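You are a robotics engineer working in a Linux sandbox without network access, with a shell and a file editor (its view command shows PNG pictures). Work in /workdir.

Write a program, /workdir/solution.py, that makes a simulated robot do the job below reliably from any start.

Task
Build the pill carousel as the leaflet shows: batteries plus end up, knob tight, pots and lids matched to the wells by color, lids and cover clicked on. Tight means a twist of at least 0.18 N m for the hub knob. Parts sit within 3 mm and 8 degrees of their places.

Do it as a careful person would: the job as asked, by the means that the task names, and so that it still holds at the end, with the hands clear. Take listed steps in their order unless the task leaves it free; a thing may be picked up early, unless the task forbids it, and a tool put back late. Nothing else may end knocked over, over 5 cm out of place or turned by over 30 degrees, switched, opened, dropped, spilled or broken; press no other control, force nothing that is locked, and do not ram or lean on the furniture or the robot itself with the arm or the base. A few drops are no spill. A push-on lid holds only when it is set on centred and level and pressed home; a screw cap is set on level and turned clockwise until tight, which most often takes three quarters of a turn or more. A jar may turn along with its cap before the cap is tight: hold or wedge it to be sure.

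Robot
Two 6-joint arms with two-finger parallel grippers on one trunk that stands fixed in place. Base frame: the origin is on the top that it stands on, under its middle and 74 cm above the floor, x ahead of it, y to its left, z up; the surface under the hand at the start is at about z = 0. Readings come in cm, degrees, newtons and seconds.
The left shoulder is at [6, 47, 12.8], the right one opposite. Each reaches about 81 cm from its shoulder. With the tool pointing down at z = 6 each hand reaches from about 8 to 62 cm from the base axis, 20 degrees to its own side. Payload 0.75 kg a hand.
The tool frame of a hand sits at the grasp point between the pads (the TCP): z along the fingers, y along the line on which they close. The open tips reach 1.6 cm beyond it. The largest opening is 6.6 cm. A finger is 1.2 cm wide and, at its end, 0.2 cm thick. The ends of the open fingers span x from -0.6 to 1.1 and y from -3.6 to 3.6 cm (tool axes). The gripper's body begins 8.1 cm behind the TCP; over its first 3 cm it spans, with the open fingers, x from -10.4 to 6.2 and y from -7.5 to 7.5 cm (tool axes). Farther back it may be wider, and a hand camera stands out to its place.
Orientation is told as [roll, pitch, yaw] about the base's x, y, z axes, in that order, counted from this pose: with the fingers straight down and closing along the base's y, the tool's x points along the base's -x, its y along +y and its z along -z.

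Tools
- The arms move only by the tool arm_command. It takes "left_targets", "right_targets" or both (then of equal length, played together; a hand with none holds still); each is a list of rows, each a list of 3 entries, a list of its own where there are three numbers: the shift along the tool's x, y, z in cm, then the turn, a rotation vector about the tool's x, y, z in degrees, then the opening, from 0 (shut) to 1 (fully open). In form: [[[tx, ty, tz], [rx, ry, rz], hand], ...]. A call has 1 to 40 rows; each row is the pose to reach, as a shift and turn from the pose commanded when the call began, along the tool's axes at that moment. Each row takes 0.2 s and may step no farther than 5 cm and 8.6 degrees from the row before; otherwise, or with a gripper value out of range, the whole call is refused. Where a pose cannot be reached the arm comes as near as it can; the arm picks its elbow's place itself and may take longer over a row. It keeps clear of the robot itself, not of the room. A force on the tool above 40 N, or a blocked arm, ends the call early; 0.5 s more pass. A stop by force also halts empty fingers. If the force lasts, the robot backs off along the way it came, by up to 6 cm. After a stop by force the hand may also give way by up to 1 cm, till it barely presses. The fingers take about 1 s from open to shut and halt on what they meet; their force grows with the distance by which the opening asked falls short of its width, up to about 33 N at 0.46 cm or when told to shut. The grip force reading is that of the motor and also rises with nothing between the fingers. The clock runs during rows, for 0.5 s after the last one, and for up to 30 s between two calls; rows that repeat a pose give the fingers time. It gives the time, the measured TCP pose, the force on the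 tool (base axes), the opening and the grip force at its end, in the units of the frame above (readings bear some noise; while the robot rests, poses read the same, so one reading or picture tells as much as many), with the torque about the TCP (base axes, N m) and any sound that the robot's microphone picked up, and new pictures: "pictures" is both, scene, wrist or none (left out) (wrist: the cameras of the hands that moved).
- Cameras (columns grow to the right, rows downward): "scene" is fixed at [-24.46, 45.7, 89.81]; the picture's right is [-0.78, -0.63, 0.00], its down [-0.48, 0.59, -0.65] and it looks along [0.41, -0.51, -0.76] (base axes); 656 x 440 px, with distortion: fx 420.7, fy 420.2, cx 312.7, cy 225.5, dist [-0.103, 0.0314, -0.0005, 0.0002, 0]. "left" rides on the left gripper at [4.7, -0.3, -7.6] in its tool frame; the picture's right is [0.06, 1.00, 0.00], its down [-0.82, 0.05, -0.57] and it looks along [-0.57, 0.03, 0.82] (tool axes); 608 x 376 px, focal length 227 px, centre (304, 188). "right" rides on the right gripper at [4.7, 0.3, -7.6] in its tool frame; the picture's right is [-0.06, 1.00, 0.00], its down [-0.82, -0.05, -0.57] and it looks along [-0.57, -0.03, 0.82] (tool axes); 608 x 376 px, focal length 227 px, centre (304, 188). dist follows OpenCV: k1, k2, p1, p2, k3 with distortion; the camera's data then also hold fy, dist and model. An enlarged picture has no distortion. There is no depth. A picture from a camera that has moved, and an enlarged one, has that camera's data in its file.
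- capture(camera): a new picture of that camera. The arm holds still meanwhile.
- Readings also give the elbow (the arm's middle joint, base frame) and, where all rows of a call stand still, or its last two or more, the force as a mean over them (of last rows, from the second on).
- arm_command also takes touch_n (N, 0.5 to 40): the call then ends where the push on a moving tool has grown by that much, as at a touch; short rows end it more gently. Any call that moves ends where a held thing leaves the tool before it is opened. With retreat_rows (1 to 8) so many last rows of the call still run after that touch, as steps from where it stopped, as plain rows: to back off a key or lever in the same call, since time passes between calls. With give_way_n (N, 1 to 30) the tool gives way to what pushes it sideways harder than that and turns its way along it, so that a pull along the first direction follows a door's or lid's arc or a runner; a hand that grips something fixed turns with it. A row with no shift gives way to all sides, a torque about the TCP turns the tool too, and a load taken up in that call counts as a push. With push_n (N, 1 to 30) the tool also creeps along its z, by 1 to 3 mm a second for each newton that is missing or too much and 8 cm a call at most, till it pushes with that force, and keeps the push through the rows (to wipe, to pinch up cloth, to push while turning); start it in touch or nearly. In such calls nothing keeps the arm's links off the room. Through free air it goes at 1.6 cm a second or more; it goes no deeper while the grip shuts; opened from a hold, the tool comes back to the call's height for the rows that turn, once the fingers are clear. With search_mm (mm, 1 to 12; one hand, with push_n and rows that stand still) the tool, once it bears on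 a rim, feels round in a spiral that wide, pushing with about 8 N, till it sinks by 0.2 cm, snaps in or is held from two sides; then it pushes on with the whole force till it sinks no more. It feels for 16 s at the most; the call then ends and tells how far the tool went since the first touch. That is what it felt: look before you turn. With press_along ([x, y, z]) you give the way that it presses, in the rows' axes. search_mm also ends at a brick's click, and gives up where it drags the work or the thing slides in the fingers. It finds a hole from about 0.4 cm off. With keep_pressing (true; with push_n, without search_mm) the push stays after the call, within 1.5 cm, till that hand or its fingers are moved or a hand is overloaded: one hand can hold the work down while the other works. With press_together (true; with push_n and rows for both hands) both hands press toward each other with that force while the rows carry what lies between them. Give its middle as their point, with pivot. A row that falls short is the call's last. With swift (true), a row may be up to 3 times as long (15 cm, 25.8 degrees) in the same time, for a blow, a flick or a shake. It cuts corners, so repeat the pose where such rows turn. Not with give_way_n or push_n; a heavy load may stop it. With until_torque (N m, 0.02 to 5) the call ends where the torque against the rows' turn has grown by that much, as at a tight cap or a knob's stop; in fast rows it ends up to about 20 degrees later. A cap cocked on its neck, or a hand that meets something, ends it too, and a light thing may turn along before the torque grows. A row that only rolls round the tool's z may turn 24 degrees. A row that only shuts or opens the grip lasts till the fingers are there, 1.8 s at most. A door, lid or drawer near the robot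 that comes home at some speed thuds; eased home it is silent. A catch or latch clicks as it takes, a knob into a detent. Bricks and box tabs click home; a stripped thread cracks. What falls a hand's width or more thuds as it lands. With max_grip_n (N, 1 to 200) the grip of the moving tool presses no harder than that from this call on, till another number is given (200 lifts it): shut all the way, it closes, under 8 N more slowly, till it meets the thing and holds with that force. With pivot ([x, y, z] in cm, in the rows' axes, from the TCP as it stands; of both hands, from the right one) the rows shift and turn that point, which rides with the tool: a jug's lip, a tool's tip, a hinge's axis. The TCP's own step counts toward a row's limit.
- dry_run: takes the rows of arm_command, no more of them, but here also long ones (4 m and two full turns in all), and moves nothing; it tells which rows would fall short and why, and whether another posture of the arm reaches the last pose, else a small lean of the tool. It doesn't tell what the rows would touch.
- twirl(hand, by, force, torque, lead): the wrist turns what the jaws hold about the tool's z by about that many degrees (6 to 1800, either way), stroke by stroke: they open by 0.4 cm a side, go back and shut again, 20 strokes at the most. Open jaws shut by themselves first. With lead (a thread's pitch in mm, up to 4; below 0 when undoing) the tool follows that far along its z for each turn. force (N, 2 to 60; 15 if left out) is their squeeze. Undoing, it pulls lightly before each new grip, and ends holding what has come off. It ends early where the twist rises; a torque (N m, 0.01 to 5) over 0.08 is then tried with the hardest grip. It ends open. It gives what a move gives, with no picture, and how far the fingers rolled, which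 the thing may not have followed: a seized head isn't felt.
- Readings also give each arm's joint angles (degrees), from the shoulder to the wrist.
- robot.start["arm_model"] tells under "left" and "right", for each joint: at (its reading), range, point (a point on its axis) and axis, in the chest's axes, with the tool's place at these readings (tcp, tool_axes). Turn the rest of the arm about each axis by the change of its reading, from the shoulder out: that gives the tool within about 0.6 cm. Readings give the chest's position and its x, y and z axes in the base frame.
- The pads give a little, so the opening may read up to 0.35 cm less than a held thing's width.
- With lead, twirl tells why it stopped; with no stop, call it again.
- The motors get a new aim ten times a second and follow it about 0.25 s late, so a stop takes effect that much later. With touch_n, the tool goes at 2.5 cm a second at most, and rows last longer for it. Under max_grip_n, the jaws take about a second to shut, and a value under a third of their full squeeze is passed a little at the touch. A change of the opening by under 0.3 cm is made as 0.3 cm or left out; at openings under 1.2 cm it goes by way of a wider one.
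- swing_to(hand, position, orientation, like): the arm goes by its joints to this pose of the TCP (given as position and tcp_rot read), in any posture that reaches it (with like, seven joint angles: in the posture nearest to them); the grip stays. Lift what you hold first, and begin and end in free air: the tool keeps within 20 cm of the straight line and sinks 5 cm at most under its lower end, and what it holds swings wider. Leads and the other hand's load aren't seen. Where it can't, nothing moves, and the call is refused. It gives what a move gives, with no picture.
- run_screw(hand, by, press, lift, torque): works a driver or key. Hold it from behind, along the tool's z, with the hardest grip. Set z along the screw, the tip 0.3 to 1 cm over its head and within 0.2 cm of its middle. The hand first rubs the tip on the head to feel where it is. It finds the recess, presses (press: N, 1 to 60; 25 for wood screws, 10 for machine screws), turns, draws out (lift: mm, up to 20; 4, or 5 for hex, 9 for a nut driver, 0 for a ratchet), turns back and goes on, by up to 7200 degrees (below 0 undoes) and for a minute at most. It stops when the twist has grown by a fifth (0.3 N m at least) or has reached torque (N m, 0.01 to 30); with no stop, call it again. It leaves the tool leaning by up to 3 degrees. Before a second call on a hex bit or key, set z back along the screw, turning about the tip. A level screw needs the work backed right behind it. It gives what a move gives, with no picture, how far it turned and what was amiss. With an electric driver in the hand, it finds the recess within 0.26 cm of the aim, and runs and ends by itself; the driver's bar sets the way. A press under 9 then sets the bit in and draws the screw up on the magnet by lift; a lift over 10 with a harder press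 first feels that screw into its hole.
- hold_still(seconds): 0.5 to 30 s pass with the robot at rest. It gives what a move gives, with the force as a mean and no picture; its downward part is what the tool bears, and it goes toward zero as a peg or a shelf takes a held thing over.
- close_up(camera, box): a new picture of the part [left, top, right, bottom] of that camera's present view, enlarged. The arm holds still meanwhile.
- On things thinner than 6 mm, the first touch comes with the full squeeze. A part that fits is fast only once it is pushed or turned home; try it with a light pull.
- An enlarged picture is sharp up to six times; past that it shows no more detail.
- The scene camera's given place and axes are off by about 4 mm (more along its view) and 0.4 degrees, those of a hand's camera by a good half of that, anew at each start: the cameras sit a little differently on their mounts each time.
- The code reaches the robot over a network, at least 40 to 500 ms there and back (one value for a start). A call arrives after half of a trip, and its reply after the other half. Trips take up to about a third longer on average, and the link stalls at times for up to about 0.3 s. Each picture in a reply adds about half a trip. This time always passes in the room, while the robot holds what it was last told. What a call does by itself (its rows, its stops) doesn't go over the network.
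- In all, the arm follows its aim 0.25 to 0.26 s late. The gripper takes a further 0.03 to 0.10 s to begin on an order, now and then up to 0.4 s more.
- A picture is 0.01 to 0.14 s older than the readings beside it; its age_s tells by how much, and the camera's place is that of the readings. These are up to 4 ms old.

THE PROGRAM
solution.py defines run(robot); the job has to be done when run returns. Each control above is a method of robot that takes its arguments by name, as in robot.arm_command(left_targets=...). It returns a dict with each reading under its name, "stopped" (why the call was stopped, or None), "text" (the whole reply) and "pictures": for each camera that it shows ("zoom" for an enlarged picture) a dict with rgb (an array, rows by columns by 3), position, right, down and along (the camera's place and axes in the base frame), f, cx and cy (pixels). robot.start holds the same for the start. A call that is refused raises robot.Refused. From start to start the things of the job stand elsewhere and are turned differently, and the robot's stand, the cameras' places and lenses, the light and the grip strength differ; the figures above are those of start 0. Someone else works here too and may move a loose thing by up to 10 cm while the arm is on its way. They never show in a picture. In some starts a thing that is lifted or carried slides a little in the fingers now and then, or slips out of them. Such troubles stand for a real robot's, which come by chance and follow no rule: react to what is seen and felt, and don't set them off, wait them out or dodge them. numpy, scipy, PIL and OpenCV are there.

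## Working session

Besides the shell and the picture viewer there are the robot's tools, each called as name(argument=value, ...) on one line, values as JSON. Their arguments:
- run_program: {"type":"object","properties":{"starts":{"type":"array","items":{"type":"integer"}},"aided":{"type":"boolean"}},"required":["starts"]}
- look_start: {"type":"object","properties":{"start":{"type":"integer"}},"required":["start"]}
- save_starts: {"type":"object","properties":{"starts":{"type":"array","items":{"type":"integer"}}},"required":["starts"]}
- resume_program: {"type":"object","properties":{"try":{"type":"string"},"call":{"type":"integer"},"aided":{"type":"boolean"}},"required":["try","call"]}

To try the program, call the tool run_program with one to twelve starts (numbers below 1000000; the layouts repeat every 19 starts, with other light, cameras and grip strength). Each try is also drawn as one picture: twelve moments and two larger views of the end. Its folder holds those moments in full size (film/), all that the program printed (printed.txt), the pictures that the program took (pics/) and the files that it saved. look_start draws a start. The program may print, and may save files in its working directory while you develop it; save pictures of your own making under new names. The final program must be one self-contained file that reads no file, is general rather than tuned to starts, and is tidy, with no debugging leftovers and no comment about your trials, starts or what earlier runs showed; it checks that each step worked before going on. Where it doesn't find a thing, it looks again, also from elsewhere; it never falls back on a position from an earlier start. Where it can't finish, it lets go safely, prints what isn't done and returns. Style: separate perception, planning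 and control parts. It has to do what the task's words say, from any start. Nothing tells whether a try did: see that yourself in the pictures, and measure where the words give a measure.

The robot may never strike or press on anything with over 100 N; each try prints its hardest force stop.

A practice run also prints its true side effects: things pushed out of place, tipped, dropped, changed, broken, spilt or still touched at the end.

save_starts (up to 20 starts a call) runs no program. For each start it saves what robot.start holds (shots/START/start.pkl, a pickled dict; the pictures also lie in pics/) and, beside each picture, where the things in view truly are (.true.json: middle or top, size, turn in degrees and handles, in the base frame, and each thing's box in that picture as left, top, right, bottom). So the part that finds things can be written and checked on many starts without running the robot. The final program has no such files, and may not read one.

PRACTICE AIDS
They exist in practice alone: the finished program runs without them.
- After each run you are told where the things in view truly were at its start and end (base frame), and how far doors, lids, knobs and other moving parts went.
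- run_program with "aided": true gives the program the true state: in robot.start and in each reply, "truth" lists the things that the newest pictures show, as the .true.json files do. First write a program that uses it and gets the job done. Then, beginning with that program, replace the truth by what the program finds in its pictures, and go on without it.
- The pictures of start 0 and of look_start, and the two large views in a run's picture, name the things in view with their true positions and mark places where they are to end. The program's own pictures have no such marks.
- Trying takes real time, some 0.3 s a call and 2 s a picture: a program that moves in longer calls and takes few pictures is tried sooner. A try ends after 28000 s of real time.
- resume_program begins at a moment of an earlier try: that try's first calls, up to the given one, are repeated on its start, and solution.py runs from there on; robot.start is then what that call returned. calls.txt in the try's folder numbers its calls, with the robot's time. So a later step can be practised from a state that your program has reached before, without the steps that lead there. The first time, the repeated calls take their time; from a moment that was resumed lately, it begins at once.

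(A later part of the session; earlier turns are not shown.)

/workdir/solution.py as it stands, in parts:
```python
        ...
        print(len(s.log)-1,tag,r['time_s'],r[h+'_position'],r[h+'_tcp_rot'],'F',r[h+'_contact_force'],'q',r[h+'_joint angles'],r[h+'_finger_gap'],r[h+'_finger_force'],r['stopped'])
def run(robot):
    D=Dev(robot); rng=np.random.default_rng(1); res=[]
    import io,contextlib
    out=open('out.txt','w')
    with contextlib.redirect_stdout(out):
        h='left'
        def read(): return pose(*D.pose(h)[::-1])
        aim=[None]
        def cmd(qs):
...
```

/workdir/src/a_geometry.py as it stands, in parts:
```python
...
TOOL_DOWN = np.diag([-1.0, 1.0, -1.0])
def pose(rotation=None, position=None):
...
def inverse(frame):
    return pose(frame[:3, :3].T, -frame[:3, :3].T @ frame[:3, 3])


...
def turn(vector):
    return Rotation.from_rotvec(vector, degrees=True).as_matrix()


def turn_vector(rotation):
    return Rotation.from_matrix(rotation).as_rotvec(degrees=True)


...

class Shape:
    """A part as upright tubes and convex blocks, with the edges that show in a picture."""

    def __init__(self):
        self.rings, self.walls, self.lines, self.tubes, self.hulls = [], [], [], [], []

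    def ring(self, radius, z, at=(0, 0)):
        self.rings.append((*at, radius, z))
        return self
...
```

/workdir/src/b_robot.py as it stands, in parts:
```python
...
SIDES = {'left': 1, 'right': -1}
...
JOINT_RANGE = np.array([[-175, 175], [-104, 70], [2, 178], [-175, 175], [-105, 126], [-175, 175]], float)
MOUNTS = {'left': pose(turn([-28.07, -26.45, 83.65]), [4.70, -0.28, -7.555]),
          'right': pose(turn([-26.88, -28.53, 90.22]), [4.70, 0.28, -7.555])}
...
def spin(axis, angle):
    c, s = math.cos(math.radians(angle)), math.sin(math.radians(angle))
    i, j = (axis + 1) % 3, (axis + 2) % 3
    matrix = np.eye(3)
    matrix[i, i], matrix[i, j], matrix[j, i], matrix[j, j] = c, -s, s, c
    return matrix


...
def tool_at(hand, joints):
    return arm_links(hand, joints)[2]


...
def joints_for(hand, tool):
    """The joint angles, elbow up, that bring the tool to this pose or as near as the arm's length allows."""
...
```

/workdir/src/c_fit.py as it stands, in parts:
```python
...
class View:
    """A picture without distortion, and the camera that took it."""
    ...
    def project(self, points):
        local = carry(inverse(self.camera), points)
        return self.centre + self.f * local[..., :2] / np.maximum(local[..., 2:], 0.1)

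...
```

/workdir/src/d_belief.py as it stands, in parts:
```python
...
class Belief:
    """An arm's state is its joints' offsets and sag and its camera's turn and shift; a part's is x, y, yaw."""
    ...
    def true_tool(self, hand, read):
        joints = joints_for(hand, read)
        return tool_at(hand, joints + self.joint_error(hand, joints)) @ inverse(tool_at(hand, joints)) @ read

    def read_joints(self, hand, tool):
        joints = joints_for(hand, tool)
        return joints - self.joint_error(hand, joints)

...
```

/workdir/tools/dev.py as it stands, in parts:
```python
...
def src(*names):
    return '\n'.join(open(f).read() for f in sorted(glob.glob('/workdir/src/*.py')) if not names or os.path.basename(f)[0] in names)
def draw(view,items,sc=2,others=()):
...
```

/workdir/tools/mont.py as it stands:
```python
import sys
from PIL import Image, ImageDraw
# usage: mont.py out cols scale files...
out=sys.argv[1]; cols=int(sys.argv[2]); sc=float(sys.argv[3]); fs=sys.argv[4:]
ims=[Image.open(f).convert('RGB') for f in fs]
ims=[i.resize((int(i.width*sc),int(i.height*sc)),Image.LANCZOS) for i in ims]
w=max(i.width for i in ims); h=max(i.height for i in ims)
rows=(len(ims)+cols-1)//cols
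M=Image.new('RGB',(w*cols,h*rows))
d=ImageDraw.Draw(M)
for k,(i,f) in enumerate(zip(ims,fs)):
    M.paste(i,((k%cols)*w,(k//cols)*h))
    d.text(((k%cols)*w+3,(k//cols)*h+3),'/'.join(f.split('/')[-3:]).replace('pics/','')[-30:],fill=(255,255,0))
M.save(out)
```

```bash
cd /workdir && ls runs/002_start0/pics runs/003_start13/pics | head -120 | tr '\n' ' '; cd tools && time python t8.py 2>&1 | tail -60
```

```text
runs/002_start0/pics: 000_left.json 000_left.png 000_right.json 000_right.png 000_scene.json 000_scene.png 001_zoom.json 001_zoom.png 002_zoom.json 002_zoom.png 003_zoom.json 003_zoom.png 004_zoom.json 004_zoom.png 005_zoom.json 005_zoom.png 006_zoom.json 006_zoom.png 007_zoom.json 007_zoom.png  runs/003_start13/pics: 000_left.json 000_left.png 000_right.json 000_right.png 000_scene.json 000_scene.png 001_zoom.json 001_zoom.png 002_zoom.json 002_zoom.png 003_zoom.json 003_zoom.png 004_zoom.json 004_zoom.png 005_zoom.json 005_zoom.png 006_left.json 006_left.png [1.3  1.17 1.61 0.65 0.72 0.85 0.87 0.67 0.94 1.03 0.88 0.68 0.91 1.21 0.82 0.66 0.83 0.74 0.77 1.02 1.41 1.11 1.91 1.62 1.84 1.42 2.81 0.97 0.94 0.75 0.68 0.59 2.24
 1.26 2.19 1.5  1.41]
left [ 0.3   0.37 -0.64 -1.09  0.83  3.23  0.   -0.03  0.13  0.    0.72  0.   -0.04 -0.03 -0.01 -0.05 -0.01  0.01] 
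   +- [0.05 0.15 0.23 0.04 0.09 0.23 0.   0.04 0.18 0.   0.45 0.   0.06 0.08 0.2  0.03 0.03 0.05]
right [-0.01 -0.47  0.65  0.24 -0.61 -1.57  0.    0.06  0.05  0.    0.08  0.   -0.08 -0.12  0.01  0.03 -0.1  -0.1 ] 
   +- [0.1  0.29 0.36 0.08 0.14 0.3  0.   0.07 0.25 0.   0.56 0.   0.12 0.13 0.2  0.06 0.07 0.1 ]
[ 40.77  33.44 -78.28] [ 31.36   8.88 -89.67]
support [0.66 0.77 0.73]
r=1.270(0.003) z0=0.545(0.038) h=5.101(0.028) band=3.676(0.031) rt=1.197(0.003) ht=5.166(0.028)
   037_zoom [44.8  58.66  0.  ] free [44.8  58.65  0.06] [-0.13 -0.11  0.01]
   040_zoom [44.58 58.59  0.  ] free [44.57 58.59  0.06] [-0.2  -0.23  0.24]
   115_zoom [44.52 58.43  0.  ] free [44.53 58.44 -0.12] [-0.31 -0.14 -0.04]
support [0.73 0.73]
r=0.899(0.001) ri=0.541(0.001) h=3.787(0.006)
   052_zoom [17.05 26.65  0.  ] free [17.05 26.65  0.02] [-0.09 -0.21 -0.  ]
   055_zoom [17.04 26.68  0.  ] free [17.04 26.68  0.  ] [-0.24 -0.29 -0.01]
support [0.78 0.28 0.72 0.76]
r=1.857(0.001) ri=1.569(0.001) h=3.360(0.002) r0=1.812(0.002)
   087_zoom [ 25.95 -31.34   0.  ] free [ 25.92 -31.35   0.08] [-0.18  0.78 -0.01]
   091_zoom [ 26.15 -31.26   0.  ] free [ 26.18 -31.24  -0.05] [ 0.21  0.71 -2.69]
   137_zoom [ 26.14 -31.46   0.  ] free [ 26.14 -31.02  -0.22] [ 0.2  -0.08  0.24]
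   140_zoom [ 28.05 -20.82   0.  ] free [ 28.25 -20.29  -0.3 ] [ 0.27 -0.35 -6.58]
support [0.84 0.87 0.09]
r=2.211(0.002) rt=2.077(0.001) ht=1.201(0.003)
   094_zoom [ 41.91 -37.27   0.  ] free [ 41.9  -37.27   0.02] [-0.08  0.25 -0.  ]
   098_zoom [ 41.81 -37.29   0.  ] free [ 41.86 -37.27  -0.07] [-0.07 -0.05 -0.  ]
   132_zoom [ 42.34 -37.36   0.  ] free [ 41.88 -37.24   0.01] [1.06 5.38 0.01]
support [0.91 0.48 0.81]
a=2.355(0.002) b=4.361(0.004) h=4.474(0.004)
   044_zoom [27.15 60.33  0.  ] free [27.12 60.33  0.01] [-0.23  0.53  0.04]
   048_zoom [26.69 59.38  0.  ] free [26.67 59.38 -0.  ] [ 0.05  0.63 -0.13]
   120_zoom [27.1  60.37  0.  ] free [27.1  60.37 -0.08] [-0.06  0.46 -0.01]
support [0.52 0.69 0.66]
r=1.707(0.001) rt=1.614(0.001) ht=1.695(0.002)
   128_zoom [23.99 36.    0.  ] free [23.96 35.95  0.28] [-4.63 -1.38  0.15]
   059_zoom [23.98 36.03  0.  ] free [23.98 36.02 -0.02] [ 0.23  0.2  -0.01]
   124_zoom [24.02 36.02  0.  ] free [24.02 36.05  0.02] [ 0.    0.03 -0.39]
support [0.69 0.71 0.7  0.69 0.6  0.76 0.82 0.75 0.72 0.72 0.74 0.81 0.72 0.75 0.74]
R=10.289(0.005) Rb=10.309(0.003) zb=1.787(0.006) zt=2.201(0.005) hx0=11.736(0.004) hx1=15.724(0.005) hy=4.004(0.002) hz=4.376(0.005) bx=13.729(0.005) by=1.905(0.001) br=1.367(0.001) pr=0.387(0.001)
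   060_left [31.35  8.89  0.  ] free [31.35  8.88  0.08] [0.51 0.09 0.  ]
   061_left [31.36  8.89  0.  ] free [31.36  8.9   0.09] [ 0.2   0.43 -0.14]
   063_left [31.4   8.92  0.  ] free [31.4   8.92  0.01] [ 0.18  0.27 -0.1 ]
   064_left [31.35  8.89  0.  ] free [31.34  8.89  0.07] [ 0.35 -0.47  0.1 ]
   068_zoom [31.38  8.81  0.  ] free [31.35  8.84  0.09] [ 0.33  0.33 -0.76]
   071_right [31.37  8.9   0.  ] free [31.36  8.88 -0.05] [-0.28  0.13 -0.04]
   072_right [31.38  8.93  0.  ] free [31.38  8.92 -0.05] [-0.19  0.14 -0.01]
   073_right [31.41  8.92  0.  ] free [31.4   8.88 -0.02] [-0.53  0.26 -0.09]
   075_right [31.36  8.91  0.  ] free [31.35  8.89 -0.04] [-0.33  0.16 -0.03]
   076_right [31.4  8.9  0. ] free [31.39  8.89 -0.04] [-0.37  0.32 -0.14]
   080_zoom [31.33  8.91  0.  ] free [31.3   8.91  0.11] [0.17 0.28 0.06]
   084_zoom [31.31  8.9   0.  ] free [31.3   8.89  0.03] [-0.07  0.41  0.  ]
   104_zoom [31.3   8.96  0.  ] free [31.29  8.97  0.04] [-0.23 -0.17  0.02]
   107_zoom [31.39  8.88  0.  ] free [31.38  8.9   0.  ] [-0.15  0.14 -0.02]
   143_zoom [31.37  9.01  0.  ] free [31.37  8.98 -0.04] [-0.1   0.15 -0.01]
real	1m3.993s
user	1m1.663s
sys	0m1.658s
```

View /workdir/view/a.png

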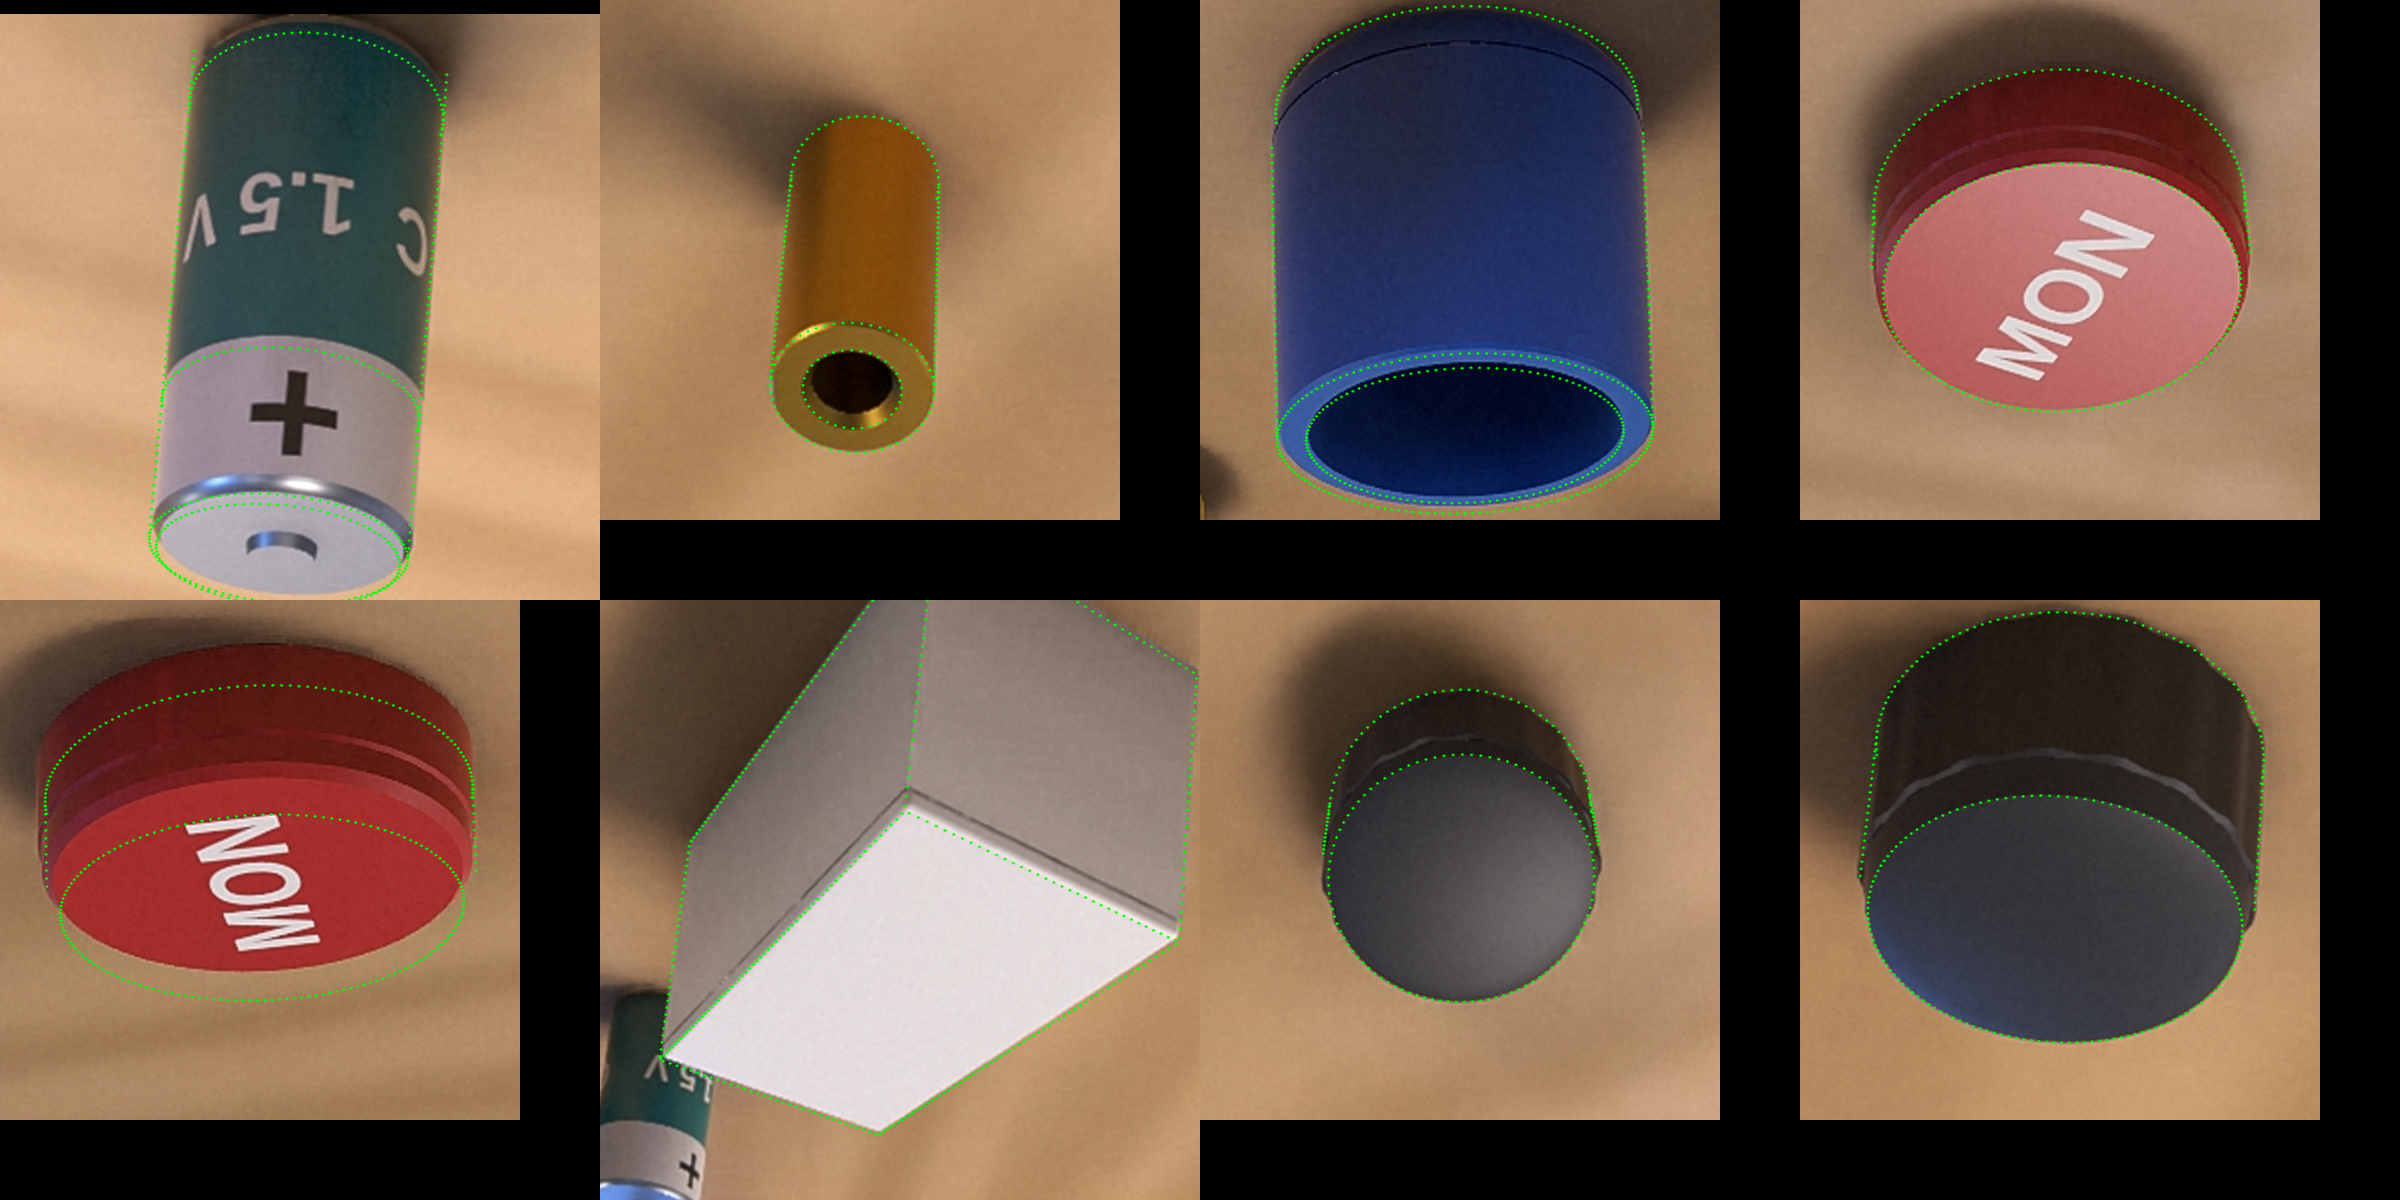

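```bash
cd /workdir && python tools/mont.py view/b.png 3 0.8 runs/002_start0/pics/00[1-7]_zoom.png runs/003_start13/pics/00[1-2]_zoom.png
```

```text
(no output)
```

View /workdir/view/b.png

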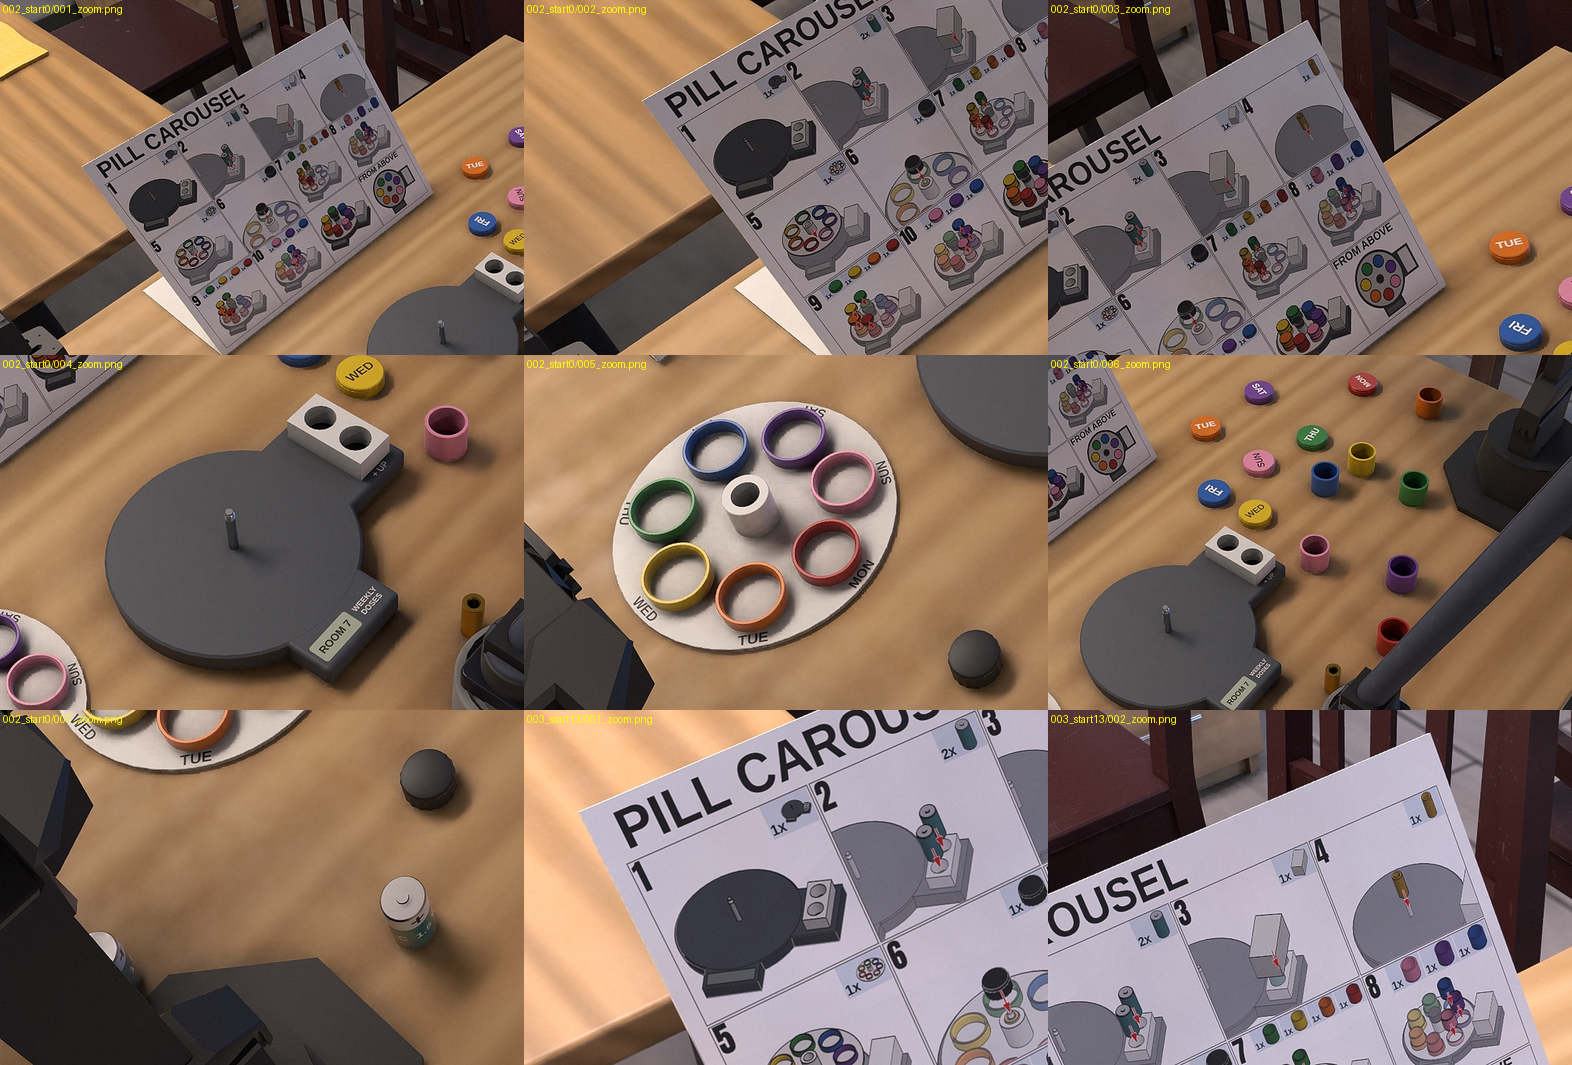

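```bash
cd /workdir && git init -q 2>/dev/null; printf 'runs\nshots\nview\npics\nstart0\n*.pkl\n__pycache__\n' > .gitignore
mv src/c_fit.py src/d_fit.py; mv src/d_belief.py src/e_belief.py
cat > src/h_control.py <<'EOF'


# ======================================================================================
# Control: moving an arm with soft, sticky joints to where it is truly wanted.
# ======================================================================================

class Link:
    """The line to the robot; it keeps the latest readings."""

    def __init__(self, robot):
        self.robot, self.readings = robot, robot.start

    def call(self, name, **arguments):
        reply = getattr(self.robot, name)(**arguments)
        if 'left_position' in reply:
            self.readings = reply
        return reply


class Arm:
    """`aim` is the commanded pose, `read` the one that the motors tell and `tool` the true one."""

    def __init__(self, link, belief, hand):
        self.link, self.belief, self.hand = link, belief, hand
        self.aim, self.lag, self.opening = self.read, np.zeros(6), self.gap

    def reading(self, name):
        return self.link.readings[f'{self.hand}_{name}']

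    @property
    def read(self):
        return pose(Rotation.from_euler('xyz', self.reading('tcp_rot'), degrees=True).as_matrix() @ TOOL_DOWN,
                    self.reading('position'))

    @property
    def tool(self):
        return self.belief.true_tool(self.hand, self.read)

    @property
    def gap(self):
        return self.reading('finger_gap')

    def aim_for(self, tool):
        return self.belief.read_joints(self.hand, tool) - self.lag

    def play(self, aims, **options):
        """Send the aims, given as joint angles; returns the last reply."""
        poses = []
        for joints in aims:
            poses += steps_between(poses[-1] if poses else self.aim, tool_at(self.hand, joints), 4.5, 8.0)
        while poses:
            moves = [inverse(self.aim) @ frame for frame in poses[:40]]
            moves = list(itertools.takewhile(lambda move: np.linalg.norm(turn_vector(move[:3, :3])) < 165, moves))
            rows = [[move[:3, 3].tolist(), turn_vector(move[:3, :3]).tolist(), min(self.opening / WIDEST, 1.0)] for move in moves]
            reply = self.link.call('arm_command', **{f'{self.hand}_targets': rows}, **options)
            if reply['stopped']:
                self.adopt_reading()
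                break
            self.aim, poses = poses[len(rows) - 1], poses[len(rows):]
        return reply

    def adopt_reading(self):
        self.aim = tool_at(self.hand, joints_for(self.hand, self.read) - self.lag)

    def learn_lag(self):
        self.lag = joints_for(self.hand, self.read) - joints_for(self.hand, self.aim)

    def follow(self, tools, **options):
        return self.play([self.aim_for(tool) for tool in [*tools, tools[-1]]], **options)
EOF
cat >> src/a_geometry.py <<'EOF'
EOF
python - <<'EOF'
import re
p='/workdir/src/a_geometry.py'; s=open(p).read()
s=s.replace('''class Shape:''','''def steps_between(a, b, stride, swing=8.0):
    """Poses in a straight line after a, up to and with b, no more than `stride` cm and `swing` degrees apart."""
    shift, vector = b[:3, 3] - a[:3, 3], turn_vector(b[:3, :3] @ a[:3, :3].T)
    count = max(1, math.ceil(max(np.linalg.norm(shift) / stride, np.linalg.norm(vector) / swing)))
    return [pose(turn(vector * k / count) @ a[:3, :3], a[:3, 3] + shift * k / count) for k in range(1, count + 1)]


class Shape:''')
open(p,'w').write(s)
p='/workdir/src/b_robot.py'; s=open(p).read()
s=s.replace('''MOUNTS = {''','''WIDEST = 6.6
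MOUNTS = {''')
s+='''

def pointing(yaw, lean=0.0):
    """The tool's axes with the fingers leaning away from the camera's side."""
    return spin(2, yaw) @ spin(1, -lean) @ TOOL_DOWN
'''
open(p,'w').write(s)
EOF
cat > tools/harness.py <<'EOF'


# ---------------------------------------------------------------- development harness
import pickle as _pickle, time as _time, traceback as _traceback, os as _os
np.set_printoptions(precision=2, suppress=True, linewidth=200)


class _Recorder:
    def __init__(self, robot):
        self._robot, self.start, self.Refused = robot, robot.start, robot.Refused
        self.log, self.pictures, self.clock = [('start', {}, self._strip(robot.start))], 0, _time.time()
        self.file = open('notes.txt', 'w')

    def _strip(self, reply):
        kept = dict(reply)
        kept['pictures'] = {k: {a: b for a, b in v.items() if a != 'rgb'} for k, v in (reply.get('pictures') or {}).items()}
        return kept

    def __getattr__(self, name):
        def call(**arguments):
            try:
                reply = getattr(self._robot, name)(**arguments)
            except self.Refused as error:
                self.log.append((name, arguments, {'refused': str(error)}))
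                note('REFUSED', name, error)
                raise
            self.log.append((name, arguments, self._strip(reply)))
            self.pictures += bool(reply.get('pictures'))
            if reply.get('stopped'):
                note('STOPPED', reply['stopped'])
            return reply
        return call

    def save(self):
        _pickle.dump(self.log, open('log.pkl', 'wb'))


_REC = None


def note(*words):
    if _REC is not None:
        words = [f'{w:.2f}' if isinstance(w, float) else str(w) for w in words]
        print(f'[{len(_REC.log) - 1} p{_REC.pictures} {_time.time() - _REC.clock:.0f}s]', *words, file=_REC.file, flush=True)


def run(robot):
    global _REC
    _REC = _Recorder(robot)
    try:
        _main(_REC)
    except Exception:
        note(_traceback.format_exc())
        print(_traceback.format_exc()[-1200:])
    finally:
        note('END cpu', _time.process_time())
        _REC.save()
EOF
cat > tools/build.py <<'EOF'
"""build.py final | build.py dev [experiment.py]"""
import sys, glob, re
text=''.join(open(f).read() for f in sorted(glob.glob('/workdir/src/*.py')))
if sys.argv[1]=='final':
    text=''.join(l for l in text.splitlines(True) if not l.rstrip().endswith('#dev'))
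else:
    text=text.replace('def run(robot):','def _main(robot):')+open('/workdir/tools/harness.py').read()
    for f in sys.argv[2:]: text+='\n\n'+open(f).read()
compile(text,'solution','exec'); open('/workdir/solution.py','w').write(text); print(len(text.splitlines()),'lines')
EOF
mkdir -p exp; cat > exp/e1.py <<'EOF'
def _main(robot):
    link=Link(robot); b=Belief(); arms={h:Arm(link,b,h) for h in SIDES}
    def go(h,p,yaw,lean=0):
        a=arms[h]; r=a.follow(steps_between(a.tool,pose(pointing(yaw,lean),p),4,7)); a.learn_lag(); note(h,p,a.read[:3,3],a.lag)
    for h,s in SIDES.items():
        a=arms[h]; p=a.read[:3,3]; go(h,[p[0]-2,p[1]+s*2,27],0)
    for h,s in SIDES.items(): go(h,[27,s*56,27],s*20)
    link.call('capture',camera='scene')
    v=View(robot.start['pictures']['scene'])
    for x in (14,41):
        for y in (-45,-15,15,45):
            pts=np.array([[x+i*16,y+j*17,z] for i in(-1,1) for j in(-1,1) for z in(0,5)],float)
            px=v.project(pts); c=(px.min(0)+px.max(0))/2; sz=(px.max(0)-px.min(0)); w=max(sz[0],sz[1]*v.width/v.height); w=min(w,v.width); hh=w*v.height/v.width
            l=np.clip(c[0]-w/2,0,v.width-w); t=np.clip(c[1]-hh/2,0,v.height-hh)
            link.call('close_up',camera='scene',box=[l,t,l+w,t+hh])
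    for h,s in SIDES.items():
        for p,yaw,lean in [([36,56,24],0,10),([20,28,24],-40,0),([36,20,24],-30,10)]:
            go(h,[p[0],s*p[1],p[2]],s*yaw,lean)
            link.call('close_up',camera=h,box=[114,0,494,235])
        go(h,[27,s*50,27],0)
EOF
python tools/build.py dev exp/e1.py; python -c "
import pickle
for i in range(19):
    s=pickle.load(open(f'shots/{i}/start.pkl','rb')); p=s['pictures']
    print(i,s['left_position'],s['right_position'],p['scene']['position'],p['scene']['f'],p['scene']['rgb'].shape,p['left']['f'],p['left']['cx'],p['left']['cy'],p['left'].get('dist'),p['right']['f'])"
```

```text
652 lines
0 [39.43, 46.86, 20.23] [39.41, -46.91, 20.16] [-24.46  45.7   89.81] 420.7 (440, 656, 3) 227.3 304.0 188.0 None 227.3
1 [28.77, 1.11, 21.55] [39.48, -46.94, 21.06] [-2.16 63.25 85.39] 415.8 (440, 656, 3) 227.3 304.0 188.0 None 227.3
2 [34.23, 8.29, 21.63] [39.22, -30.97, 24.91] [-29.85  76.18 116.94] 562.0 (440, 656, 3) 227.3 304.0 188.0 None 227.3
3 [28.71, 1.68, 21.45] [29.64, -29.65, 31.7] [-70.56 106.57 111.81] 562.0 (440, 656, 3) 227.3 304.0 188.0 None 227.3
4 [35.02, 3.75, 21.51] [31.21, -27.89, 29.07] [-2.73 74.27 96.53] 378.8 (440, 656, 3) 227.3 304.0 188.0 None 227.3
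5 [39.55, 46.88, 23.85] [34.93, -45.14, 24.56] [-23.5   61.23  68.95] 467.9 (440, 656, 3) 227.3 304.0 188.0 None 227.3
6 [34.4, 7.53, 21.54] [31.16, -28.0, 33.92] [-48.6  123.99 127.82] 562.0 (440, 656, 3) 227.3 304.0 188.0 None 227.3
7 [39.61, 47.01, 26.95] [32.56, -38.76, 27.57] [-58.18  78.54  91.4 ] 562.0 (440, 656, 3) 227.3 304.0 188.0 None 227.3
8 [39.48, 46.87, 20.2] [28.53, -36.17, 33.44] [-13.29  42.08 101.76] 456.4 (440, 656, 3) 227.3 304.0 188.0 None 227.3
9 [28.69, 1.35, 21.46] [30.33, -28.94, 31.9] [-22.09  69.84  72.01] 501.0 (440, 656, 3) 227.3 304.0 188.0 None 227.3
10 [28.88, -0.4, 21.8] [25.5, -39.46, 26.47] [-13.07  58.82  82.17] 424.4 (440, 656, 3) 227.3 304.0 188.0 None 227.3
11 [35.07, 3.17, 21.41] [33.77, -24.66, 26.67] [-28.68  73.56  76.13] 483.9 (440, 656, 3) 227.3 304.0 188.0 None 227.3
12 [28.72, 0.75, 21.42] [38.11, -38.15, 25.53] [-13.51  70.   124.98] 539.9 (440, 656, 3) 227.3 304.0 188.0 None 227.3
13 [39.64, 46.85, 27.86] [31.23, -37.76, 28.57] [-27.15  46.89  91.46] 532.7 (440, 656, 3) 227.3 304.0 188.0 None 227.3
14 [34.93, 4.27, 21.42] [29.61, -29.59, 29.04] [-28.08  91.59 112.5 ] 562.0 (440, 656, 3) 227.3 304.0 188.0 None 227.3
15 [33.26, 11.65, 21.56] [39.48, -46.92, 20.95] [-5.39 61.79 99.22] 391.1 (440, 656, 3) 227.3 304.0 188.0 None 227.3
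16 [33.78, 10.2, 21.55] [29.56, -19.37, 30.57] [-46.4  -46.62  78.11] 510.8 (440, 656, 3) 227.3 304.0 188.0 None 227.3
17 [35.1, 2.76, 21.4] [39.4, -46.94, 20.62] [ -56.4  -131.15  106.93] 562.0 (440, 656, 3) 227.3 304.0 188.0 None 227.3
18 [39.55, 46.93, 23.57] [31.91, -36.35, 24.4] [-26.86  72.48 114.46] 562.0 (440, 656, 3) 227.3 304.0 188.0 None 227.3
```

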